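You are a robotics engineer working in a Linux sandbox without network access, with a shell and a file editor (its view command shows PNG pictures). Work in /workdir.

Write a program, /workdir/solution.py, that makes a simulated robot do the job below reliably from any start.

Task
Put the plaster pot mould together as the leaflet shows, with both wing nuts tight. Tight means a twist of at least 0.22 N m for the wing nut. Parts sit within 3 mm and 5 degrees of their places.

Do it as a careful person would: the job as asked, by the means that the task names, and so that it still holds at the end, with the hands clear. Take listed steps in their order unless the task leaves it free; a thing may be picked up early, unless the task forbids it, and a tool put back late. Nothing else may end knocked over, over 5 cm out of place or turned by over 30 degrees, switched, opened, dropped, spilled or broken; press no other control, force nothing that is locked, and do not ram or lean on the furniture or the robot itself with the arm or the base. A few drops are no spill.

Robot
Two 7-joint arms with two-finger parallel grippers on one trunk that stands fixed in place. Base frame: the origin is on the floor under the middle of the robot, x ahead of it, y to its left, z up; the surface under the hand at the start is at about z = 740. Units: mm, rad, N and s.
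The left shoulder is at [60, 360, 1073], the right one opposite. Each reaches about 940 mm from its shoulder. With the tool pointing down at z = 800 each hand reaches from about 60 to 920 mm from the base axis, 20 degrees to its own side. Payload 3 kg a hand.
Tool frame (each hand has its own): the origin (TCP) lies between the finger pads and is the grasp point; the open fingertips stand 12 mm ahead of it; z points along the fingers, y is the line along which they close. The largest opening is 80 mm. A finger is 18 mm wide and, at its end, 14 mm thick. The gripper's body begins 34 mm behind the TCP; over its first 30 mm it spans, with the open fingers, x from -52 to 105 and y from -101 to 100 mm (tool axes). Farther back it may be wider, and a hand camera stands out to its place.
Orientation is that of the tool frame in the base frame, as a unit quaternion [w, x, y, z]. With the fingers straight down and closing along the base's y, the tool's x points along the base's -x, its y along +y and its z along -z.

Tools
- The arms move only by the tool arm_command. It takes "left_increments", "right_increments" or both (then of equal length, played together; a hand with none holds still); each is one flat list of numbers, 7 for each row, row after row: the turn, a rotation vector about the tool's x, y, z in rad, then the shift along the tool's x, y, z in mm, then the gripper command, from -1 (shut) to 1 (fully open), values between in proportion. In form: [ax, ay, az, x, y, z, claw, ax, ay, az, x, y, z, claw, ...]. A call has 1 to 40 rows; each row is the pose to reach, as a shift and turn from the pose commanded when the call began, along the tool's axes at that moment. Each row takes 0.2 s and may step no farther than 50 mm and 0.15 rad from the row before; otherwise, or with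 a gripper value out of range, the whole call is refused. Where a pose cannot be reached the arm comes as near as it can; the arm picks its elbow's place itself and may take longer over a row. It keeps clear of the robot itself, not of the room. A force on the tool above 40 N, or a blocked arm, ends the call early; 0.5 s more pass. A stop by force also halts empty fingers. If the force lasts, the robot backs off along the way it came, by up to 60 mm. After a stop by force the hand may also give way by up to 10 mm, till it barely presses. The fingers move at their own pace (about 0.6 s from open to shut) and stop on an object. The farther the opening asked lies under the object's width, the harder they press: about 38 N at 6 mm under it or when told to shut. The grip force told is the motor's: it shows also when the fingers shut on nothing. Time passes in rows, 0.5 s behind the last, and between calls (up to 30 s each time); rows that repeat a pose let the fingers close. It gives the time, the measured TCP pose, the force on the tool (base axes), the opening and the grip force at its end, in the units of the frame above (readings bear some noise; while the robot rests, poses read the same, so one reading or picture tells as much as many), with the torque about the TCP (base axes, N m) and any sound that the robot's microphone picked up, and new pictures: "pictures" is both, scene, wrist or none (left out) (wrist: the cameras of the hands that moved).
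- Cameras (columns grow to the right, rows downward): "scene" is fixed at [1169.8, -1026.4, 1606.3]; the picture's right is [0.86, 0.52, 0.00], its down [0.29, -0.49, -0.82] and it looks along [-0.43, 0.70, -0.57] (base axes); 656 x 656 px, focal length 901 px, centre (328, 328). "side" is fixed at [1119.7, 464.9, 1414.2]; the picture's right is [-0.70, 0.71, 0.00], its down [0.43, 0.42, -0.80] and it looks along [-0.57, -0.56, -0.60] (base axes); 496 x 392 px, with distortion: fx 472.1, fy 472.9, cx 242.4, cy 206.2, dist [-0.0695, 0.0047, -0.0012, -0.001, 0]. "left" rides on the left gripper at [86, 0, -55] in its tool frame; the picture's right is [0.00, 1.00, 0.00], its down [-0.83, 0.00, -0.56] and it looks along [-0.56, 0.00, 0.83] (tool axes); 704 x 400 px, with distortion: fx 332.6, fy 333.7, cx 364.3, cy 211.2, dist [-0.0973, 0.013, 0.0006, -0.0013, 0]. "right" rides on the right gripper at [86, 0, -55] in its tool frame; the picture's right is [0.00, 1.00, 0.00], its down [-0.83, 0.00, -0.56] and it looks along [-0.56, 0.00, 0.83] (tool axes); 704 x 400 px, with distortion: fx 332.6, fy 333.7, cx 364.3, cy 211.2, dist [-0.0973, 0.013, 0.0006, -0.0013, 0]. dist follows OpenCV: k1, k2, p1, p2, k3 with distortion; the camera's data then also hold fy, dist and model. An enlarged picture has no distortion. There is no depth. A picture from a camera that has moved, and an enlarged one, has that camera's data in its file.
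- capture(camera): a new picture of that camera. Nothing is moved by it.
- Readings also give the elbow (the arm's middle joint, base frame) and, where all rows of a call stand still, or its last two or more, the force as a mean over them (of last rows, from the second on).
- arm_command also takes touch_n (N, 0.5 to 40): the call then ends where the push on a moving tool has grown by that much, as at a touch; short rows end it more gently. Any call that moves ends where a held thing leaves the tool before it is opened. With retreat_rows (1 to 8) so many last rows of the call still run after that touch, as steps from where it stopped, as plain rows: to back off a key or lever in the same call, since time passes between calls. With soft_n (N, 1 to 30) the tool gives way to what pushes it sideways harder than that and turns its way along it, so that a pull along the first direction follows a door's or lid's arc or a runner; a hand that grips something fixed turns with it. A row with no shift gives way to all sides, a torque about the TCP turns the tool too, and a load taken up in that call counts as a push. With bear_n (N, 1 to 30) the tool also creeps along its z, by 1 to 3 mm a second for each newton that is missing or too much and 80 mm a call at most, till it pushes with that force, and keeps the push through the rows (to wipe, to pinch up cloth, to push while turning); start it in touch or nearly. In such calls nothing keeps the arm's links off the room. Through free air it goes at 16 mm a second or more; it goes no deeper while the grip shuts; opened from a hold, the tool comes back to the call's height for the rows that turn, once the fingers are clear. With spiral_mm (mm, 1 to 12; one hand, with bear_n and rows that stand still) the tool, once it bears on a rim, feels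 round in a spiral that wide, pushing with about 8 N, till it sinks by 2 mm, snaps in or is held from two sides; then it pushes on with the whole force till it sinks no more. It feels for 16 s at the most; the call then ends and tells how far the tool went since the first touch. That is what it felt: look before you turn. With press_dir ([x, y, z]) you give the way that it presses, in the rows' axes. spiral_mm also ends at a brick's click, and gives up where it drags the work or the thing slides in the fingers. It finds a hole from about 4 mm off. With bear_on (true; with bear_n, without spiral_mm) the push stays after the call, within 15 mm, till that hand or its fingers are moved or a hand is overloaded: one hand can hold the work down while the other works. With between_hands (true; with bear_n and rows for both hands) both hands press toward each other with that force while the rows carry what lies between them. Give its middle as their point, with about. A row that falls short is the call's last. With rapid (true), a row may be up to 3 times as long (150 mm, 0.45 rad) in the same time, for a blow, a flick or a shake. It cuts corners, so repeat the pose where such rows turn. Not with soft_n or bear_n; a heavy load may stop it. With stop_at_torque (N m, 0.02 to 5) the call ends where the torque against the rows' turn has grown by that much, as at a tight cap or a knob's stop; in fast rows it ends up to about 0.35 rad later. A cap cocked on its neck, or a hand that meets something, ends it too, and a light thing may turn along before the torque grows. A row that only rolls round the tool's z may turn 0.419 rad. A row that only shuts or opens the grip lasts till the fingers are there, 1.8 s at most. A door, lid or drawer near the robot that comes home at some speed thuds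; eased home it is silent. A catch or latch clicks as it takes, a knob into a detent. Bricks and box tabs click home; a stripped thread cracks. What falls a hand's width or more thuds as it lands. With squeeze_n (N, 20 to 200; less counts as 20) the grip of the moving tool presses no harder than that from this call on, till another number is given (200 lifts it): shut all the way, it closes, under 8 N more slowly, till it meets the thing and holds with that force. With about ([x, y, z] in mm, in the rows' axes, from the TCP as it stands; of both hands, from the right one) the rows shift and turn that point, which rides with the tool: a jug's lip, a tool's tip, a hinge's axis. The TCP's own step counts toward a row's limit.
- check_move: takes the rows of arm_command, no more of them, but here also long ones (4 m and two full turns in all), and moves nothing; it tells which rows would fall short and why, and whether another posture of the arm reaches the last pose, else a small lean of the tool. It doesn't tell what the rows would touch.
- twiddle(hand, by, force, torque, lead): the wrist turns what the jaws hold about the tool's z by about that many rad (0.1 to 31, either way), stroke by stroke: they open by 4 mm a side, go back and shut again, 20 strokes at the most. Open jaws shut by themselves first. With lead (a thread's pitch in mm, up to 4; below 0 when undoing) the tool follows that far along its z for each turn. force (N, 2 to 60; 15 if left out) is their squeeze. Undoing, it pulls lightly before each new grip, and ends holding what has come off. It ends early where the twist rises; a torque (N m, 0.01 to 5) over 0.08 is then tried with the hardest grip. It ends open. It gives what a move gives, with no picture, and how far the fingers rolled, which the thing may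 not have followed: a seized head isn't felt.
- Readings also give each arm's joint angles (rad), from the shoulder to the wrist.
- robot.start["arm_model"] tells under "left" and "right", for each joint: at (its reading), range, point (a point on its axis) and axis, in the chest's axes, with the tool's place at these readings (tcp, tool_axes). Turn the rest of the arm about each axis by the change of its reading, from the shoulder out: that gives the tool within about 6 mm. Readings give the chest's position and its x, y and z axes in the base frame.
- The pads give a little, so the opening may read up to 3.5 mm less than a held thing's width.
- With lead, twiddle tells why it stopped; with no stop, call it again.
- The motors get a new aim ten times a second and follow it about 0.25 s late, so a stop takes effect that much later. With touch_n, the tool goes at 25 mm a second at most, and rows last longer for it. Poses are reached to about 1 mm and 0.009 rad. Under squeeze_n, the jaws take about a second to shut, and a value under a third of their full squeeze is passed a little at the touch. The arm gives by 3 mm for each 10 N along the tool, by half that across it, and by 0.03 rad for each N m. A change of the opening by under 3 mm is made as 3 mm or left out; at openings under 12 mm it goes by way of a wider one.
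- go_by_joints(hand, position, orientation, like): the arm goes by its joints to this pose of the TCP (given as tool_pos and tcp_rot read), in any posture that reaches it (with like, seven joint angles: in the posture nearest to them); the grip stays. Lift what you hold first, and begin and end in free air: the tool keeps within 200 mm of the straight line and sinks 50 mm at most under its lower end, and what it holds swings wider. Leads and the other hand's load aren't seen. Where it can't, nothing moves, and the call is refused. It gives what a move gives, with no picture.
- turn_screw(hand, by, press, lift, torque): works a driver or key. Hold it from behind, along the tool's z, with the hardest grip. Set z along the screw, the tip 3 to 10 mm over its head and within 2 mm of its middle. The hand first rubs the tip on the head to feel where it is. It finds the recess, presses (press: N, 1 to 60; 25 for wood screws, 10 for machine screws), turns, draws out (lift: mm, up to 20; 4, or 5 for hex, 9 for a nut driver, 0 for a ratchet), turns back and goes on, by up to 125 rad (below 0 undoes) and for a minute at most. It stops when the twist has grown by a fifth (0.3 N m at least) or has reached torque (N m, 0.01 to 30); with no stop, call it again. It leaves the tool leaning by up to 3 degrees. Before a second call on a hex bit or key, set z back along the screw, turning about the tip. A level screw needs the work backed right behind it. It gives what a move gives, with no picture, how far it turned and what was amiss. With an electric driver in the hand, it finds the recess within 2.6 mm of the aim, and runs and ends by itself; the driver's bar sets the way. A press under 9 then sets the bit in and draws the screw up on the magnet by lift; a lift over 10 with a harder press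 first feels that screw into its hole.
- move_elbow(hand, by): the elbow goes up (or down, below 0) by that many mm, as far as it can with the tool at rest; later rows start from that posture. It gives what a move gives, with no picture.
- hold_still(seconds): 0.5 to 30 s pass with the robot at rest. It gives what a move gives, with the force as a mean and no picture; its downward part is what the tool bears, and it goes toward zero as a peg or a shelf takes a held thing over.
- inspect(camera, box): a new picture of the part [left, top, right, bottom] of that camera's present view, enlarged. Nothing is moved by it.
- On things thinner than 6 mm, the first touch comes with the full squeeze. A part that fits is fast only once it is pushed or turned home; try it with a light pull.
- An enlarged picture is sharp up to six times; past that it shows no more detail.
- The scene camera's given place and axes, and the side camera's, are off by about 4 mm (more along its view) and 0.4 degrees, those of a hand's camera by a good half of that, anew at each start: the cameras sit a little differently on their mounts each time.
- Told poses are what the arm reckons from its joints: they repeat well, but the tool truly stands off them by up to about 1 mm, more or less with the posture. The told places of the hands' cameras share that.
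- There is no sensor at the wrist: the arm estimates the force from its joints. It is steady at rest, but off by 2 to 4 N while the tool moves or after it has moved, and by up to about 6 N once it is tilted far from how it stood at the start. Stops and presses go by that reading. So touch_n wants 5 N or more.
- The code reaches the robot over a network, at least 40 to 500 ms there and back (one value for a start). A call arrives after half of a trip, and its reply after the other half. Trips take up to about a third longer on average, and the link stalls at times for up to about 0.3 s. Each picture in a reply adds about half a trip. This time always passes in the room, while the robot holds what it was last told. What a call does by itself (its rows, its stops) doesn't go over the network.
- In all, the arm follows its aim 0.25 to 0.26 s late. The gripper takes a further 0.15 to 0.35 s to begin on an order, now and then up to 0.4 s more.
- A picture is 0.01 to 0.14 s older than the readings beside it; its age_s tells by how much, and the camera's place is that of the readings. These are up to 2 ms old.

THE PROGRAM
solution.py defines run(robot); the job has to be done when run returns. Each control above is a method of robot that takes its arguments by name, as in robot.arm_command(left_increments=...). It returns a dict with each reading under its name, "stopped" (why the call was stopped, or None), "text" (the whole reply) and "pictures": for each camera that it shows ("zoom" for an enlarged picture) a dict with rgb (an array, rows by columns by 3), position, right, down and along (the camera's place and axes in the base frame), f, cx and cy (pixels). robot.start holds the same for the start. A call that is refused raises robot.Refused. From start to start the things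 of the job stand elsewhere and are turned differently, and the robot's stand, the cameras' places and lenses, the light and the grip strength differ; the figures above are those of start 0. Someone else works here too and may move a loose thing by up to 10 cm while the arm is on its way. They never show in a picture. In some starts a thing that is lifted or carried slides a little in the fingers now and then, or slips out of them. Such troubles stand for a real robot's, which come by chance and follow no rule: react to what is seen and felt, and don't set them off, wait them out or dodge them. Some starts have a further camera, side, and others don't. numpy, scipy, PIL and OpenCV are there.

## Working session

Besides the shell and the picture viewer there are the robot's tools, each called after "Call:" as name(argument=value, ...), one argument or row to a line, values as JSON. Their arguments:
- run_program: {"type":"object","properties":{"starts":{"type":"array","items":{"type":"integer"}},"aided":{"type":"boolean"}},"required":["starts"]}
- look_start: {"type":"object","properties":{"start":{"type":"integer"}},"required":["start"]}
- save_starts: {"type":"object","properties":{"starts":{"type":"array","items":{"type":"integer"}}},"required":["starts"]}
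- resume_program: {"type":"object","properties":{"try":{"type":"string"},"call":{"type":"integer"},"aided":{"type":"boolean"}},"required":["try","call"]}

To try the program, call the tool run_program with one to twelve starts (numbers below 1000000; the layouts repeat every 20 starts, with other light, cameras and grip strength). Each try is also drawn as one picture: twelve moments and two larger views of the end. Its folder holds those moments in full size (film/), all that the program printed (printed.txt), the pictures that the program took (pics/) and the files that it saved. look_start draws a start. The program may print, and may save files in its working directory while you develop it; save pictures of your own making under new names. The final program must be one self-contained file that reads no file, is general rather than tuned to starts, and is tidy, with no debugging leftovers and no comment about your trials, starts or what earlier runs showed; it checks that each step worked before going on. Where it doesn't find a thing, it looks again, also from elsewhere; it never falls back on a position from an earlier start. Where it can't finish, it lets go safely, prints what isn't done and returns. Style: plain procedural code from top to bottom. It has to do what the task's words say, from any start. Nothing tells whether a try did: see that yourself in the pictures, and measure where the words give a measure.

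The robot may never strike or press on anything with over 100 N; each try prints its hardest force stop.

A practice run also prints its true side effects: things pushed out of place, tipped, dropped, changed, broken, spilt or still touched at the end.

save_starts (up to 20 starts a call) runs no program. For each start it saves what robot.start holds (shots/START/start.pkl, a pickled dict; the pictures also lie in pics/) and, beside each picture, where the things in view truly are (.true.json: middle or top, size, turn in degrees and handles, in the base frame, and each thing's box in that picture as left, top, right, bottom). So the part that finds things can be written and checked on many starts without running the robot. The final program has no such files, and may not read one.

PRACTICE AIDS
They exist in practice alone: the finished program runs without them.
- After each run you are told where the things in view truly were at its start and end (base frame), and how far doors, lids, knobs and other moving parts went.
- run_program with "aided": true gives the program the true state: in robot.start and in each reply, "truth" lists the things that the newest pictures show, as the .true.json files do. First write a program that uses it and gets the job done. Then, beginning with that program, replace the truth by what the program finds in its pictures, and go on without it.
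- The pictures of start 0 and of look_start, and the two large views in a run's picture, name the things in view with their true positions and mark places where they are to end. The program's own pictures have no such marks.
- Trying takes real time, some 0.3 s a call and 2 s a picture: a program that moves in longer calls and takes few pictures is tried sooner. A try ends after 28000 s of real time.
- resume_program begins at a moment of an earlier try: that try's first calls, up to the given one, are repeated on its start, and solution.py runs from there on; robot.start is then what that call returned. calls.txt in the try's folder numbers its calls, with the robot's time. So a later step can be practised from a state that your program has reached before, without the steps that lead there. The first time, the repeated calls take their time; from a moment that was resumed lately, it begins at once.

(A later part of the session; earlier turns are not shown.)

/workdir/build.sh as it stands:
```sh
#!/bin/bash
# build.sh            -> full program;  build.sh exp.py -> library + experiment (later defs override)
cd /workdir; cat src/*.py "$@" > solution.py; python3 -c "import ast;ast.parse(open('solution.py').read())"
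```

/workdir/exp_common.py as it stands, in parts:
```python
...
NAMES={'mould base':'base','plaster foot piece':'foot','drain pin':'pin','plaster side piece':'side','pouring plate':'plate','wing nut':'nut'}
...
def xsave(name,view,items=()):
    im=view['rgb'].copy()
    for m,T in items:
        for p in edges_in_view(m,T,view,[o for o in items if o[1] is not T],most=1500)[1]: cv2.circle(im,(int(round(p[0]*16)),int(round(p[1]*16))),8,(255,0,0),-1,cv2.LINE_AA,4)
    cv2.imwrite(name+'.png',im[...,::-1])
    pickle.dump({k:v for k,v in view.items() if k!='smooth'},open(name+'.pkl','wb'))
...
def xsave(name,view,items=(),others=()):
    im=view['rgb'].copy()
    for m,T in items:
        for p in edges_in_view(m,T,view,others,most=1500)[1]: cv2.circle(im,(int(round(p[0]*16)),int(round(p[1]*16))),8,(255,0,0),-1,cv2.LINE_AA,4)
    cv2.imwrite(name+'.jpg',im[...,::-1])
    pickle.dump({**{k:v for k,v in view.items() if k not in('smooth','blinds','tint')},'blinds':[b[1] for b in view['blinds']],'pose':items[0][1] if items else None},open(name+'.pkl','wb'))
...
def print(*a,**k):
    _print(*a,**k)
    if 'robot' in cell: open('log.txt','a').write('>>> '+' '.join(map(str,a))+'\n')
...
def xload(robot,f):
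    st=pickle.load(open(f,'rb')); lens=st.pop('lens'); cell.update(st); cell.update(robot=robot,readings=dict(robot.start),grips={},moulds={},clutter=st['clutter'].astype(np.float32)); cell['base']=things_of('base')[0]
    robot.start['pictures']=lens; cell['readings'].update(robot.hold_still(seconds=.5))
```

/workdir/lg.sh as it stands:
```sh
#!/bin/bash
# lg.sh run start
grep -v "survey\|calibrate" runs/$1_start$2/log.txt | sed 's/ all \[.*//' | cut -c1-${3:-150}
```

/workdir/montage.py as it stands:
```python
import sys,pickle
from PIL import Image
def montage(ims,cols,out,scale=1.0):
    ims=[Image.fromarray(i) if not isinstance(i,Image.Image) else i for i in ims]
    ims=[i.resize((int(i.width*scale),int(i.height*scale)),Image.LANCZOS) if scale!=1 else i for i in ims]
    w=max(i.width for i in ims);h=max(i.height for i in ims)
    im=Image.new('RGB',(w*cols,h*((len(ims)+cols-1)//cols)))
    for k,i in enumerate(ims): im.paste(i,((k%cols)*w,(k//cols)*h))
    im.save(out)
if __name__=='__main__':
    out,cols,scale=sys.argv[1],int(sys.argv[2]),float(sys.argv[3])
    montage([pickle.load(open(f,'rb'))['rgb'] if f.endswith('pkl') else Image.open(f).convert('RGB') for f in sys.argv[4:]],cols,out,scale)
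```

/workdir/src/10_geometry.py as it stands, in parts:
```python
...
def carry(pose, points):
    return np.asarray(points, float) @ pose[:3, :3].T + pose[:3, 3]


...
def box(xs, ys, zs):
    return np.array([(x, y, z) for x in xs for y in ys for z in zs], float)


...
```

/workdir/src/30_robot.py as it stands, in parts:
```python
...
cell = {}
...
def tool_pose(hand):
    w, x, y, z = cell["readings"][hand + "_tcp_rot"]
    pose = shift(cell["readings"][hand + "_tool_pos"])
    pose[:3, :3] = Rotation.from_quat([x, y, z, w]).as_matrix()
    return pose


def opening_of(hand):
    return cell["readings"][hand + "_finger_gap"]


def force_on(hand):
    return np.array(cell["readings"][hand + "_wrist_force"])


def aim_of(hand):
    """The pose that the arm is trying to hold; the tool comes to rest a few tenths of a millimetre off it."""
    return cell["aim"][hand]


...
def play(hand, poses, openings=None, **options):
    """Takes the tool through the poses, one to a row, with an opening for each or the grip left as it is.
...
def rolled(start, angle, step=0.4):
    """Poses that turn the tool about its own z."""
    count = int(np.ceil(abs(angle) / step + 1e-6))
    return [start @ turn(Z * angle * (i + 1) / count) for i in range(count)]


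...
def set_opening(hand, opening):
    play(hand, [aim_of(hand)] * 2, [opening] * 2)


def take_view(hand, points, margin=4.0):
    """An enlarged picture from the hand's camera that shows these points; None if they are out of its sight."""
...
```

Call:
resume_program(
  try="031_start3",
  call=194,
  aided=true,
)

```text
start 3: the program crashed; ended at 369 s after 1 calls; force stops 0; side effects: mould half1 is still touched; picture: runs/033_start3/film.png
truly, at the start (base frame, mm): mould base middle [643.0, 30.0, 794.0], turned 20.0 degrees; plaster foot piece middle [657.0, 287.0, 763.0], turned -87.0 degrees; drain pin middle [646.0, 416.0, 746.0], turned -170.0 degrees; plaster side piece middle [536.0, 207.0, 774.0], turned 125.0 degrees; drain pin middle [717.0, 196.0, 764.0], turned -127.0 degrees; plaster side piece middle [612.0, -189.0, 775.0], turned 47.0 degrees; pouring plate middle [722.0, -222.0, 767.0], turned -91.0 degrees; wing nut middle [532.0, -240.0, 760.0], turned 169.0 degrees; wing nut middle [573.0, -353.0, 748.0], turned -179.0 degrees; ware board middle [647.0, -221.0, 750.0], turned -91.0 degrees; ware board middle [662.0, 287.0, 752.0], turned -87.0 degrees; tea towel middle [633.0, -504.0, 758.0], its own corners [[626.0, -490.0, 741.0], [580.0, -596.0, 745.0], [589.0, -589.0, 754.0], [742.0, -428.0, 741.0]], 30% lying open
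truly, at the end (base frame, mm): mould base middle [643.0, 30.0, 794.0], turned 20.0 degrees; plaster foot piece middle [643.0, 30.0, 774.0], turned 20.0 degrees; drain pin middle [666.0, 38.0, 786.0], turned -54.0 degrees; plaster side piece middle [657.0, 122.0, 775.0], turned 4.0 degrees; drain pin middle [620.0, 21.0, 785.0], turned -81.0 degrees; plaster side piece middle [649.0, 16.0, 808.0], turned -160.0 degrees; pouring plate middle [722.0, -222.0, 767.0], turned -91.0 degrees; wing nut middle [532.0, -240.0, 760.0], turned 169.0 degrees; wing nut middle [573.0, -353.0, 748.0], turned -179.0 degrees; ware board middle [647.0, -221.0, 750.0], turned -91.0 degrees; leaflet middle [913.0, 71.0, 873.0], turned -91.0 degrees; ware board middle [662.0, 287.0, 752.0], turned -87.0 degrees; tea towel middle [633.0, -504.0, 758.0], its own corners [[626.0, -490.0, 741.0], [580.0, -596.0, 745.0], [589.0, -589.0, 754.0], [742.0, -428.0, 741.0]], 30% lying open; pink mailer left inner wall middle [410.0, -693.0, 741.0], turned to 0.0 degrees (shut 90.0, open 0.0); pink mailer left wall top middle [410.0, -728.0, 741.0], turned to 0.0 degrees (shut 90.0, open 0.0); pink mailer left outer wall middle [410.0, -764.0, 741.0], turned to -0.0 degrees (shut 90.0, open 0.0)
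truly, parts that move: pink mailer left inner wall turns from 90 (shut) to 0 (open) degrees: 0 at the start, 0 to 0 on the way, 0 at the end; pink mailer left wall top turns from 90 (shut) to 0 (open) degrees: 0 at the start, 0 to 0 on the way, 0 at the end; pink mailer left outer wall turns from 90 (shut) to 0 (open) degrees: -0 at the start, -0 to -0 on the way, -0 at the end; pink mailer left back ear turns from 90 (shut) to 0 (open) degrees: 0 at the start, 0 to 0 on the way, 0 at the end
start 369.2 gap 13.5 [627.8, -0.2, 827.0] [-2.4, 0.5, 5.6] b(643, 30, 794)/0 s(638, 43, 808)/0 s(648, 16, 808)/0 
['t: 369.2', "left joints allow a turn about the tool's z of: [5.061, -1.571]"]
Traceback (most recent call last):
  File "solution.py", line 1962, in run
    for k in range(2): show('z',robot.inspect(camera='scene',box=[0,0,656,656]))
                       ~~~~^^^^^^^^^^^^^^^^^^^^^^^^^^^^^^^^^^^^^^^^^^^^^^^^^^^^^
  File "solution.py", line 1959, in show
    print(tag,r['t'],'gap',r['left_finger_gap'],r['left_tool_pos'],r['left_wrist_force'],' '.join('%s%s/%d'%(NAMES[t['name']][0],tuple(int(c) for c in t['centre']),t['tilt']) for t in r.get('truth') or [] if NAMES.get(t['name']) in('base','side','pin')),(r['stopped'] or '')[:200])
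              ~^^^^^
KeyError: 't'
```

```bash
cd /workdir
for s in 0 13 6 12 2; do echo "== $s"; sed -n '/checkpoint screw_on/,/checkpoint tighten/p' runs/031_start$s/log.txt | grep "close nut\|plan\|gripped\|>>>\|down nut" | sed -e 's/^\([0-9]*\) t[0-9]* /\1 /' -e 's/ F \[[^]]*\] Tz [-0-9.]*//' | grep -v "width 19.0" | cut -c1-110; done
```

```text
== 0
117 close nut [592.7 232.68 748.03] yaw 133.9 lean 0.3 shown 0.64
118 plan l w19 g[ 0. 0. 15.] pitch 0>-0 roll 0.2>-1.5 FINAL [559. -71. 848.] lean 0
>>> Trying again: the nut is no longer where it was.
122 close nut [575.57 248.26 747.76] yaw -92.0 lean 1.8 shown 0.01
123 close nut [560.88 248.09 756.7 ] yaw -87.4 lean 79.8 shown 0.01
125 close nut [646.89 221.4 748.86] yaw 124.5 lean 0.4 shown 0.61
126 plan l w19 g[ 0. 0. 15.] pitch -0>-0 roll 0.0>-1.5 FINAL [561. -70. 848.] lean 0
161 close nut [609.7 124.42 748.98] yaw -103.3 lean 0.2 shown 0.65
162 plan r w19 g[ 0. 0. 15.] pitch 0>0 roll 0.2>1.3 FINAL [720. -84. 847.] lean 0
== 13
99 close nut [645.78 249.6 748.47] yaw -164.5 lean 0.2 shown 0.65
100 plan l w19 g[ 0. 0. 15.] pitch 0>-0 roll 1.2>-1.5 FINAL [522. 11. 847.] lean 0
137 close nut [462.06 325.25 743.84] yaw -80.1 lean 30.0 shown 0.38
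138 close nut [462.81 325.52 744.21] yaw -84.5 lean 33.7 shown 0.62
139 plan l w43 g[ 0. 3. 18.] pitch -12>30 roll 0.9>1.8 stop [570. 260. 749.] lean 0
141 gripped p [455.1 329.2 760.7] gap 41.9 short -1.54 width 42.6
>>> Trying again: the nut slipped out of the fingers.
145 close nut [578.07 267.71 760.04] yaw 153.9 lean 97.6 shown 0.33
146 close nut [577.26 267.42 757.56] yaw 152.6 lean 97.0 shown 0.66
147 plan l w43 g[ 0. 9. 19.] pitch 44>-35 roll 1.8>-0.9 stop [660. 283. 752.] lean 17
149 gripped p [586. 284.1 763.9] gap 41.0 short -0.65 width 42.6
151 down nut [659.93 283.47 750.83] yaw -0.1 lean 16.9 p [661.5 286.1 771.3] gap 41.0 short 2.34
153 close nut [660.37 283.96 748.24] yaw 179.8 lean 0.3 shown 0.7
154 plan l w19 g[ 0. 0. 15.] pitch 0>-0 roll 0.9>-1.3 FINAL [676. -32. 847.] lean 0
>>> Trying again: a wing nut isn't to be seen on its stud.
170 close nut [666.24 -49.57 844.84] yaw -151.7 lean 32.4 shown 0.05
171 close nut [661.74 -57.15 850.17] yaw 148.9 lean 114.1 shown 0.09
175 close nut [ 630.25 -131.54 738.96] yaw -0.7 lean 0.2 shown 0.64
176 plan r w43 g[ 0. 0. 19.] pitch -0>0 roll -0.4>-0.6 stop [ 540. -290. 749.] lean 0
178 gripped p [ 630.7 -131.7 755.4] gap 42.0 short -2.95 width 42.6
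180 down nut [ 540.49 -289.73 748.34] yaw -0.1 lean 0.1 p [ 540.5 -289.7 764.6] gap 42.0 short 2.22
182 close nut [ 540.61 -289.93 748.21] yaw 0.4 lean 0.3 shown 0.67
183 plan r w19 g[ 0. 0. 15.] pitch 0>0 roll 0.9>1.3 FINAL [677. -32. 847.] lean 0
== 6
98 close nut [ 575.67 -207.35 748. ] yaw -91.5 lean 97.1 shown 0.58
100 plan r w43 g[ 0. 13. 14.] pitch -14>51 roll 1.1>0.1 stop [ 453. -345. 745.] lean 32
102 gripped p [ 558.6 -207.6 756.7] gap 10.2 short -2.98 width 42.6
>>> Trying again: the fingers missed the nut.
105 close nut [ 582.49 -206.59 748.27] yaw -134.8 lean 96.9 shown 0.56
106 plan r w15 g[ 2. 14. 8.] pitch 9>-10 roll 0.3>-0.9 stop [649. -85. 758.] lean 97
108 gripped p [ 576.9 -199.5 762.4] gap 11.6 short 0.46 width 15.0
110 down nut [650.14 -84.55 757.44] yaw -59.8 lean 97.1 p [642.8 -86.6 771.8] gap 11.6 short 2.41
112 close nut [651.01 -86.63 757.31] yaw -58.7 lean 96.8 shown 0.6
114 plan r w43 g[ 0. 9. 15.] pitch -22>43 roll 0.7>-0.3 stop [ 510. -244. 745.] lean 32
116 gripped p [637.4 -94.2 763.5] gap 41.1 short -1.3 width 42.6
120 down nut [ 509.92 -244.54 745.15] yaw -0.1 lean 31.6 p [ 508.4 -245.7 762. ] gap 41.1 short 3.2
122 close nut [ 504.2 -234.22 739.23] yaw 5.8 lean 0.7 shown 0.62
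123 plan r w19 g[ 0. 0. 15.] pitch 1>0 roll 1.0>1.3 FINAL [572. 114. 848.] lean 0
155 close nut [ 641.5 -216.61 748.29] yaw -131.6 lean 0.8 shown 0.61
156 plan r w19 g[ 0. 0. 15.] pitch 1>0 roll 0.2>0.5 stop [450. 50. 740.] lean 0
160 down nut [450.56 50.52 739.28] yaw -120.1 lean 0.2 p [450.4 50.2 754.6] gap 16.7 short 2.42
162 close nut [450.61 50.48 738.96] yaw 60.6 lean 0.3 shown 0.62
163 plan l w19 g[ 0. 0. 15.] pitch 0>0 roll -0.6>1.3 FINAL [728. 152. 846.] lean 0
>>> Trying again: the nut is no longer where it was.
167 close nut [436.43 57.09 739.76] yaw -52.5 lean 5.8 shown 0.04
168 close nut [442.31 59.14 738.31] yaw -75.3 lean 66.8 shown 0.08
170 close nut [401.77 78.97 739.86] yaw -120.7 lean 0.2 shown 0.63
171 plan l w19 g[ 0. 0. 15.] pitch 0>-0 roll -0.6>-1.3 FINAL [727. 152. 848.] lean 0
== 12
95 close nut [ 547.21 -356.8 747.74] yaw -111.6 lean 0.3 shown 0.66
96 plan r w19 g[ 0. 0. 15.] pitch -0>-0 roll -0.4>-0.6 FINAL [677. -80. 847.] lean 0
128 close nut [ 629.49 -378.23 748.74] yaw -10.8 lean 96.7 shown 0.67
133 plan r w43 g[ 0. 13. 12.] pitch -7>58 roll -0.7>1.6 stop [ 593. -325. 754.] lean 32
135 gripped p [ 627.5 -392.9 760. ] gap 15.4 short -3.28 width 42.6
>>> Trying again: the fingers missed the nut.
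138 close nut [ 634.11 -393.01 748.68] yaw -85.0 lean 97.2 shown 0.67
143 plan r w15 g[-4. 14. 8.] pitch 7>16 roll -0.9>0.8 stop [ 490. -381. 749.] lean 97
145 gripped p [ 624.9 -393.8 762.5] gap 11.5 short 0.37 width 15.0
147 down nut [ 490.16 -380.3 748.43] yaw 180.0 lean 96.5 p [ 492. -372.8 762.3] gap 11.5 short 2.12
149 close nut [ 492.91 -380.32 748.27] yaw 179.7 lean 97.3 shown 0.49
150 plan r w43 g[ 0. 9. 19.] pitch 44>-35 roll -0.5>-0.9 stop [ 580. -323. 752.] lean 17
152 gripped p [ 492.1 -361. 755. ] gap 40.9 short -0.59 width 42.6
156 down nut [ 580.36 -323.08 750.5 ] yaw -179.9 lean 17.1 p [ 578.7 -325.4 771.1] gap 40.6 short 1.78
158 close nut [ 579.92 -323.82 748.08] yaw 1.1 lean 0.1 shown 0.68
159 plan r w19 g[ 0. 0. 15.] pitch 0>-0 roll 0.8>1.4 FINAL [636. 75. 848.] lean 0
== 2
104 close nut [ 564.92 -114.82 747.48] yaw -94.0 lean 96.8 shown 0.59
105 plan r w43 g[ 0. 13. 14.] pitch -14>51 roll 1.4>-0.1 stop [ 450. -194. 745.] lean 32
107 gripped p [ 549.4 -112. 761.2] gap 26.2 short -3.24 width 42.6
>>> Trying again: the fingers missed the nut.
110 close nut [ 567.7 -116.88 747.51] yaw -83.2 lean 96.1 shown 0.59
111 plan r w43 g[ 0. 13. 14.] pitch -14>51 roll 1.2>-0.1 stop [ 450. -194. 745.] lean 32
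113 gripped p [ 550.9 -118.5 757. ] gap 10.2 short -3.0 width 42.6
>>> Trying again: the fingers missed the nut.
116 close nut [ 574.81 -117.23 748.17] yaw -40.5 lean 97.1 shown 0.64
118 plan r w15 g[-4. 14. 8.] pitch 7>16 roll -1.2>1.1 stop [ 500. -251. 749.] lean 97
120 gripped p [ 568.4 -123.2 761.3] gap 11.6 short 0.35 width 15.0
122 down nut [ 499.64 -250.7 748.31] yaw -179.9 lean 96.9 p [ 499.3 -243.2 761.7] gap 11.6 short 1.92
124 close nut [ 501.45 -250.46 748.16] yaw 179.3 lean 97.2 shown 0.57
125 plan r w43 g[ 0. 9. 18.] pitch 37>-28 roll -0.3>-1.1 stop [ 483. -195. 745.] lean 32
127 gripped p [ 501.9 -232.9 755.3] gap 40.8 short -1.14 width 42.6
129 down nut [ 482.88 -195.22 743.78] yaw -150.1 lean 31.4 p [ 480.2 -194.5 763. ] gap 40.8 short 1.84
131 close nut [ 486.4 -200.35 738.65] yaw 35.2 lean 0.7 shown 0.63
132 plan r w19 g[ 0. 0. 15.] pitch 1>0 roll 0.5>1.3 FINAL [554. 151. 847.] lean 0
167 close nut [ 620.09 -226.54 747.69] yaw 0.3 lean 97.3 shown 0.66
175 plan r w43 g[ 0. 13. 14.] pitch -14>51 roll -0.7>-0.3 stop [447. 35. 745.] lean 32
177 gripped p [ 619.9 -242.8 756.9] gap 10.5 short -2.99 width 42.6
>>> Trying again: the fingers missed the nut.
180 close nut [ 621.23 -222.47 748.49] yaw -44.5 lean 97.0 shown 0.7
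183 plan r w15 g[-2. 14. 8.] pitch -9>10 roll -1.4>1.4 stop [ 505. -309. 749.] lean 97
185 gripped p [ 615.8 -230.6 762.3] gap 11.6 short 0.37 width 15.0
>>> Trying again: the nut slipped out of the fingers.
188 close nut [ 613.92 -221.33 748. ] yaw -44.9 lean 97.0 shown 0.68
191 plan r w15 g[ 2. 14. 8.] pitch 9>-10 roll -1.3>1.0 stop [ 530. -301. 749.] lean 97
193 gripped p [ 607. -227.1 763.1] gap 11.6 short 0.4 width 15.0
197 down nut [ 529.85 -301.02 748.82] yaw 179.8 lean 97.0 p [ 530.6 -293.6 763.8] gap 11.6 short 2.37
199 close nut [ 527.23 -300.86 748.28] yaw -179.6 lean 98.6 shown 0.6
200 plan r w43 g[ 0. 9. 18.] pitch 37>-28 roll -0.4>-1.3 stop [455. -3. 745.] lean 32
202 gripped p [ 527.8 -282.7 755.2] gap 40.8 short -1.43 width 42.6
204 down nut [454.93 -2.88 744.09] yaw -120.0 lean 31.6 p [453.8 -0.3 763.4] gap 40.8 short 2.12
206 close nut [462.55 -2.32 738.89] yaw 68.2 lean 1.0 shown 0.61
207 plan l w19 g[ 0. 0. 15.] pitch -1>-0 roll -0.4>1.3 FINAL [708. 189. 847.] lean 0
```

```bash
cd /workdir; ./lg.sh 031 13 150 | sed -n '/^154 /,/^168 /p' | grep -v "elbow\|raised"; grep "sound\|heard" runs/031_start13/trace.txt | sed 's/q\[[^]]*\]//' | cut -c1-200; grep -h " drop nut" -A2 runs/03[01]_*/log.txt | grep "drop\|stroke" | sed -e 's/.*drop nut.*lean/lean/' -e 's/ p \[[^]]*\]//' -e 's/.*stroke/   stroke/' -e 's/turned.* e / e /' | paste - - | cut -c1-170; python3 montage.py tmp/m.png 2 0.6 $(ls runs/031_start13/n1[56]*jpg | tail -6 | head -4)
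```

```text
154 t705 plan l w19 g[ 0. 0. 15.] pitch 0>-0 roll 0.9>-1.3 FINAL [676. -32. 847.] lean 0
157 t713 refit nut [659.9 284.16 748.67] yaw 179.4 lean 0.2 q 0.63 by [-0.48 0.19 -0.08]
158 t719 gripped p [660.6 283.6 763.2] F [-0.3 0.6 1.8] Tz 0.09 gap 17.1 short 0.95 width 19.0
   TRUE t725 nut+1 (677.0, -31.0, 894.0, 0) rel [ 80.4   0.8 154.4]
159 t725 refit nut [677.26 -31.52 882.25] yaw -134.4 lean 0.5 q 0.67 by [ 0.86 0.01 -0.22]
160 t725 mould base [599.64 -9.95 739.07] yaw -15.5 lean 0.0 q 0.81 by [ 0.61 0.75 -0.65]
   TRUE t729 nut+1 (678.0, -31.0, 865.0, 1) rel [ 81.1   0.7 126. ]
161 t729 refit nut [677.17 -31.32 853.47] yaw -135.2 lean 0.5 q 0.66 by [ 0.18 0.08 -0.08]
162 t729 mould base [599.43 -9.6 739.05] yaw -15.5 lean 0.1 q 0.78 by [-0.21 0.35 -0.02]
163 t734 drop nut [677.04 -30.8 850.27] yaw -135.4 lean 0.1 p [677.2 -30.7 865.1] F [-2.1 1.3 0.6] Tz 0.05 gap 17.1 off [0.53 0.35 3.74]
164 t739 stroke p [676.9 -30.7 865.5] F [-0.5 -0.7 1.8] Tz 0.07 gap 24.1 turned 3.86 high 6.73 s None e [0.39 0.45]
165 t739 mould base [599.16 -8.31 739.17] yaw -15.8 lean 0.3 q 0.72 by [-0.26 1.29 0.11]
166 t739 nut nut [676.67 -30.28 849.28] yaw 105.9 lean 0.2 q 0.13 n 51 high 10.43 off [0.19 0.16] lag -1.35
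>>> Trying again: a wing nut isn't to be seen on its stud.
167 t744 checkpoint screw_on calls 327
168 t753 close base [599.19 -10.43 739.86] yaw -15.4 lean 0.4 shown 0.79
324 t739.2 arm_command left n16  p[676.9 -30.7 865.5]  F[-0.5 -0.7  1.8] T[ 0.2  -0.08  0.07] gap24.1  {'heard': 'thud'}
lean 0.3 F [ 1. -0.9 1.5] Tz 0.07 gap 16.6 off [ 0.05 -0.48 4.23]	   stroke F [3.9 0.2 1.4] Tz -0.01 gap 23.8  e [ 1.01 -0.46]
lean 0.1 F [-0.3 -0.1 0.5] Tz 0.00 gap 16.9 off [ 0.1 -0.03 4.01]	   stroke F [-0.1 0.5 -0.1] Tz -0.06 gap 24.1  e [-0.01 0.04]
lean 0.3 F [0.4 2.2 0.2] Tz 0.04 gap 16.3 off [-0.29 0.46 4.75]	   stroke F [ 0.4 0.7 -0.4] Tz 0.02 gap 24.1  e [-0.04 -0.31]
lean 0.5 F [ 0. -0.1 0. ] Tz -0.09 gap 16.6 off [ 0.06 -0.32 4.5 ]	   stroke F [-0.6 1.4 -0.4] Tz -0.16 gap 24.1  e [ 0.44 -0.35]
lean 0.2 F [-0.7 0.5 -2.6] Tz 0.05 gap 16.8 off [-0.07 -0.37 4.5 ]	   stroke F [-0.3 0.2 -1.1] Tz 0.23 gap 24.1  e [-0.22 -0.38]
lean 0.1 F [-0.9 0.8 -1.1] Tz 0.10 gap 16.8 off [ 0.1 -0.07 4.61]	   stroke F [-0.9 -0.7 -1.5] Tz 0.00 gap 24.1  e [ 0.44 -0.39]
lean 0.2 F [0.7 0.4 1.2] Tz 0.04 gap 16.9 off [-0.09 -0.45 4.23]	   stroke F [-0.9 0.2 1.7] Tz 0.02 gap 24.2  e [-0.46 -0.05]
lean 0.1 F [-2.1 1.3 0.6] Tz 0.05 gap 17.1 off [0.53 0.35 3.74]	   stroke F [-0.5 -0.7 1.8] Tz 0.07 gap 24.1  e [0.39 0.45]
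lean 0.1 F [-1.2 -0.2 -0.4] Tz -0.01 gap 16.9 off [-0.6 -0.32 4.57]	   stroke F [ 1. 0.6 -0.9] Tz 0.26 gap 24.2  e [-0.19 -0.41]
lean 0.2 F [-0.1 -0.8 -3. ] Tz 0.01 gap 16.0 off [ 0.33 -0.24 4.75]	   stroke F [-1.4 -0.3 -0.8] Tz -0.08 gap 24.5  e [0.32 0.17]
lean 0.2 F [ 0.5 0. -0.2] Tz 0.04 gap 16.7 off [ 0.75 -0.02 4.23]	   stroke F [ 3. -0.7 -2.4] Tz 0.03 gap 24.1  e [0.23 0.09]
lean 0.3 F [-1.3 1.3 0.6] Tz -0.14 gap 17.2 off [0.43 0.15 4.22]	   stroke F [-0.5 -0.1 0.5] Tz -0.06 gap 24.3  e [ 0.2 -0.34]
lean 0.1 F [-1. 0.7 -0.5] Tz -0.04 gap 16.9 off [-0.34 -0.38 4.49]	   stroke F [ 0.4 -0.4 1.1] Tz -0.04 gap 24.0  e [0.59 0.13]
lean 0.3 F [-1.1 0.9 0.4] Tz 0.17 gap 17.0 off [0.01 0.26 4.61]	   stroke F [ 0.2 -0.1 -0.1] Tz 0.08 gap 24.1  e [ 0.63 -0.07]
lean 0.3 F [-1. -0.2 -0.3] Tz 0.04 gap 16.7 off [ 0.07 -0.21 4.27]	   stroke F [-0.6 -1.3 -0.5] Tz 0.04 gap 23.8  e [ 0.02 -0.95]
```

```bash
cd /workdir; grep "^3\(1[89]\|2[0-4]\) " runs/031_start13/trace.txt | sed 's/q\[[^]]*\]//' | cut -c1-170; ls runs/031_start13/state1[45]*; cat > exp_t.py <<'E'
def tr(tag,save=None):
    h='left'; T=tool_pose(h); v=take_view(h,carry(T,box((-30,30),(-30,30),(-10,25)))); r=cell['readings']
    if save: xsave(save,v)
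    print(tag,'gap',opening_of(h),T[:3,3],force_on(h),' '.join('%s%s/%d/%d'%(NAMES[t['name']][0],tuple(int(c) for c in t['centre']),t['tilt'],t['yaw']) for t in r.get('truth') or [] if NAMES.get(t['name']) in('base','nut')))
def run(robot):
    xload(robot,sorted(__import__('glob').glob('/workdir/runs/031_start13/state15*.pkl'))[0]); h='left'; cell['busy']=h; cell['opening'][h]=0; cell['aim'][h]=tool_pose(h)
    tr('start','a0'); set_opening(h,24); tr('open','a1')
    for k,d in enumerate((.5,.3,.3,.3,.6,.6)): play(h,rolled(aim_of(h),d,.3)); tr('turn','b%d'%k)
E
./build.sh exp_common.py exp_t.py
```

```text
318 t728.6 arm_command left n2  p[677.2 -31.3 868.3]  F[-0.8  1.6  1.6] T[-0.11 -0.03  0.08] gap17.1  
320 t730.9 arm_command left n2  p[676.3 -31.  865.3]  F[-1.6  0.3  2.9] T[ 0.04 -0.12  0.09] gap17.1  
321 t732.3 arm_command left n2  p[676.5 -30.8 865. ]  F[-1.5  1.2  1.5] T[-0.04 -0.08  0.08] gap17.1  
322 t733.6 arm_command left n2  p[677.2 -30.7 865.1]  F[-2.1  1.3  0.6] T[-0.07 -0.24  0.05] gap17.1  
323 t735.1 arm_command left n2  p[677.2 -31.1 865.6]  F[-2.1  0.5  1. ] T[-0.03 -0.24  0.03] gap24.1  
324 t739.2 arm_command left n16  p[676.9 -30.7 865.5]  F[-0.5 -0.7  1.8] T[ 0.2  -0.08  0.07] gap24.1  {'heard': 'thud'}
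runs/031_start13/state143.pkl
runs/031_start13/state152.pkl
```

Call:
resume_program(
  try="031_start13",
  call=322,
  aided=true,
)

```text
start 13: the program ran to its end; ended at 750 s after 16 calls; force stops 0; side effects: mould nut0 is still touched; picture: runs/034_start13/film.png
truly, at the start (base frame, mm): mould base middle [600.0, -9.0, 794.0], turned -15.0 degrees; plaster foot piece middle [536.0, -168.0, 763.0], turned -177.0 degrees; drain pin middle [676.0, -172.0, 764.0], turned -122.0 degrees; plaster side piece middle [489.0, -288.0, 775.0], turned 44.0 degrees; drain pin middle [567.0, -304.0, 764.0], turned -146.0 degrees; plaster side piece middle [606.0, 379.0, 774.0], turned 107.0 degrees; pouring plate middle [515.0, 260.0, 767.0], turned 90.0 degrees; wing nut middle [457.0, 327.0, 754.0], turned 96.0 degrees; wing nut middle [646.0, 250.0, 760.0], turned 16.0 degrees; leaflet middle [342.0, 53.0, 873.0], turned 93.0 degrees; ware board middle [590.0, 260.0, 750.0], turned 90.0 degrees; ware board middle [590.0, -250.0, 752.0], turned 90.0 degrees
truly, at the end (base frame, mm): mould base middle [599.0, -9.0, 794.0], turned -15.0 degrees; plaster foot piece middle [600.0, -10.0, 774.0], turned 165.0 degrees; drain pin middle [623.0, -16.0, 785.0], turned -59.0 degrees; plaster side piece middle [603.0, 4.0, 808.0], turned -15.0 degrees; drain pin middle [577.0, -3.0, 785.0], turned -126.0 degrees; plaster side piece middle [596.0, -24.0, 808.0], turned 165.0 degrees; pouring plate middle [600.0, -10.0, 834.0], turned 165.0 degrees; wing nut middle [676.0, -30.0, 858.0], turned -60.0 degrees; wing nut middle [522.0, 12.0, 851.0], turned 174.0 degrees; ware board middle [590.0, -250.0, 752.0], turned 90.0 degrees; ware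 board middle [590.0, 260.0, 750.0], turned 90.0 degrees; leaflet middle [342.0, 53.0, 873.0], turned 93.0 degrees
truly, parts that move: pink mailer left inner wall turns from 90 (shut) to 0 (open) degrees: 0 at the start, 0 to 0 on the way, 0 at the end
start gap 17.1 [677.1 -31.5 865.7] [-1.9  0.7  0.7] b(599, -9, 794)/0/-15 n(677, -31, 863)/1/44 n(522, 12, 851)/0/174
open gap 24.1 [677.1 -31.5 865.7] [-1.9  0.7  0.9] b(599, -9, 794)/0/-15 n(676, -30, 859)/0/43 n(522, 12, 851)/0/174
turn gap 24.1 [677.2 -31.6 865.7] [-1.7  0.5  2.8] b(599, -9, 794)/0/-15 n(676, -30, 859)/0/43 n(522, 12, 851)/0/174
turn gap 24.2 [676.7 -30.6 866. ] [-1.3  1.2  1.1] b(599, -9, 794)/0/-15 n(676, -31, 859)/0/43 n(522, 12, 851)/0/174
turn gap 24.2 [676.8 -31.1 866.2] [-0.4  3.1  0.7] b(599, -9, 794)/0/-15 n(676, -31, 858)/0/24 n(522, 12, 851)/0/174
turn gap 24.3 [677.1 -30.5 865.9] [-0.7  0.   1.2] b(599, -9, 794)/0/-15 n(676, -31, 858)/0/9 n(522, 12, 851)/0/174
turn gap 24.3 [676.9 -30.9 865.9] [-1.5 -0.5  1.1] b(599, -9, 794)/0/-15 n(676, -30, 858)/0/-26 n(522, 12, 851)/0/174
turn gap 24.3 [676.6 -31.1 865.8] [1.  0.4 0.1] b(599, -9, 794)/0/-15 n(676, -30, 858)/0/-60 n(522, 12, 851)/0/174
```

```bash
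cd /workdir; ls; wc -l src/*.py; cat build.sh; cat src/90_main.py
```

```text
__pycache__
build.sh
devlib.py
dimfit.py
exp1.py
exp2.py
exp3.py
exp4.py
exp5.py
exp6.py
exp7.py
exp_common.py
exp_grip.py
exp_pop.py
exp_t.py
gridview.py
lg.sh
montage.py
offl.py
old
padfit.py
pics
runs
shots
solution.py
src
start0
surveys
t_b2.py
t_base.py
t_c.py
t_col.py
t_d2.py
t_d3.py
t_det.py
t_lay.py
t_m.py
t_p2.py
t_p3.py
t_plan.py
t_post.py
t_post2.py
tmp
  210 src/10_geometry.py
   81 src/15_models.py
  128 src/20_vision.py
  177 src/30_robot.py
  182 src/35_map.py
  181 src/37_search.py
  160 src/40_plan.py
  131 src/50_moves.py
  125 src/55_survey.py
  144 src/58_handling.py
  170 src/60_nuts.py
  151 src/90_main.py
 1840 total
#!/bin/bash
# build.sh            -> full program;  build.sh exp.py -> library + experiment (later defs override)
cd /workdir; cat src/*.py "$@" > solution.py; python3 -c "import ast;ast.parse(open('solution.py').read())"


# ---------------------------------------------------------------- the job

NUT_REACH = 775.0


def draw_base_near():
    """Slides the base along its length by its near stud, if the far one is at the end of both arms' reach."""
    base = cell["base"]
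    studs = sorted((carry(base["pose"], [k * STUD_X, 0, STUD_TOP - 14]) for k in BOTH), key=lambda stud: stud[0])
    maps, way = height_maps(without=base), unit(studs[0] - studs[1])
    rim = carry(base["pose"], MODELS["base"]["skin"])
    pulls = [pull for pull in range(0, 43, 3) if not pull or gaps_under(rim + pull * way, maps, (7,))[0] > -1]
    pull = min(pulls, key=lambda pull: max(NUT_REACH, min(np.linalg.norm((studs[1] + pull * way - shoulder)[:2])
                                                          for shoulder in SHOULDERS.values())))
    if pull < 9:
        return
    tools = np.array([shift(studs[0]) @ turn(Z * (yaw_of(base["pose"]) + k * QUARTER)) @ DOWN for k in range(4)])
    costs = np.array([effort_of(hand, tools) + crowding_of(hand, tools, np.full(4, 8), maps, 12)
                      + crowding_of(hand, shift(pull * way) @ tools, np.full(4, 8), maps, 12) for hand in HANDS])
    side, best = np.unravel_index(costs.argmin(), costs.shape)
    hand, tool = HANDS[side], tools[best]
    travel(hand, shift(Z * 45) @ tool, 32)
    if press_to(hand, tool, step=5) < 2.5:
        set_opening(hand, 0)
        note("stud", hand=hand, pull=pull)
        if opening_of(hand) > 4:
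            start = tool_pose(hand)
            glide(hand, shift(pull * way) @ start, step=4, touch_n=25)
            put_at(base, tool_pose(hand) @ inverse(start) @ base["pose"])
    draw_off(hand, 32)
    locate(base)


def free_goals(kind):
    """The places on the base that still lack a part of this kind, in each turn in which it may sit there."""
    taken = [carry(part["place"], MODELS[kind]["centre"])[:2] for part in things_of(kind) if "place" in part]
    free = [place for place in PLACES[kind]
            if all(np.linalg.norm(carry(place, MODELS[kind]["centre"])[:2] - spot) > 10 for spot in taken)]
    if kind == "nut":
        return [like for place in free for like in spins_of(shift(Z * THREAD_START) @ place, 24)]
    return [like for place in free for like in likenesses(kind, place)]


def recover():
    """After a setback: puts a part that is still held back where it came from, and measures the mould anew."""
    hand = cell["busy"]
    if cell["load"]:
        glide(hand, shift(Z * 15) @ aim_of(hand), step=3, touch_n=15)
        set_down(hand, cell["move"]["start"])
    locate(cell["base"])


def persist(step, *arguments):
    """Does a step, again and again with a recovery after each setback, till it tells that it is done."""
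    troubled = False
    for _ in range(10):
        try:
            checkpoint(step, arguments)
            if troubled:
                recover()
                troubled = False
            if step(*arguments):
                return
        except (Setback, cell["robot"].Refused) as setback:
            print(f"Trying again: {setback}.")
            troubled = True
    raise Unfinished("it went wrong too often")


def advance(part):
    """Moves a part once, to its place or on toward it. Tells whether it now is in its place."""
    locate(part)
    places = free_goals(part["kind"])
    there = min(places, key=lambda place: misplacement(part, place))
    if part["kind"] != "nut" and misplacement(part, there) < 1.5 and sits_right(part, there):
        return True
    move = plan_move(part, [cell["base"]["pose"] @ place for place in places])
    if not move:
        raise Setback(f"there is no way to grip the {part['kind']}")
    note("plan " + xdesc(move))
    hand, place = move["hand"], inverse(cell["base"]["pose"]) @ move["end"]
    take(part, move)
    if not move["final"]:
        set_down(hand, move["end"])
        return False
    if part["kind"] == "nut":
        start_thread(hand, place)
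        return True
    seat(hand, place)
    let_go(hand)
    return sits_right(part, place)


def screw_on(nut):
    """Puts a nut on a stud and runs it down to just above the plate. Tells whether it is there."""
    if "place" in nut and not found_on_stud(nut, views_of(nut)):
        del nut["place"]
    if "place" in nut:
        reach_nut(nut)
    elif not advance(nut):
        return False
    try:
        run_down(nut)
    finally:
        draw_off(nut["hand"], WINGS_FREE)
    return True


def tighten_both():
    """Tightens the nuts in turn till neither turns any further."""
    turns = []
    for nut in things_of("nut")[::-1] * 4:
        turns.append(tighten(nut))
        if len(turns) > 2 and max(turns[-2:]) < 0.2:
            return True
    return False


def retire():
    """Lets go of whatever is held where it can't fall, and takes the hand away."""
    hand = cell["busy"]
    for step in (lambda: cell["load"] and set_down(hand, cell["move"]["start"]),
                 lambda: cell["load"] and let_go(hand),
                 lambda: hand and travel(hand, PARKED[hand], 80)):
        try:
            step()
        except (Setback, cell["robot"].Refused) as setback:
            print(f"While clearing the hands: {setback}.")


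def run(robot):
    cell.update(robot=robot, readings=dict(robot.start), opening={hand: 80 for hand in HANDS}, busy="right", load=None,
                things=[], grips={}, moulds={}, tint={}, clutter=np.full(MAP_SIZE, 1015, np.float32), headroom=16)
    cell.update(mount={hand: told_mount(hand) for hand in HANDS}, aim={hand: tool_pose(hand) for hand in HANDS})
    left = ["base", *(kind for kind in PLACES for _ in PLACES[kind]), "tightening"]
    try:
        survey()
        locate(cell["base"])
        draw_base_near()
        left.remove("base")
        for kind in PLACES:
            for part in things_of(kind):
                persist(screw_on if kind == "nut" else advance, part)
                left.remove(kind)
        persist(tighten_both)
        print("The mould is put together and both wing nuts are tight.")
    except (Unfinished, Setback, robot.Refused) as trouble:
        print(f"Stopped, because {trouble}. Not done: {', '.join(left)}.")
    retire()
```

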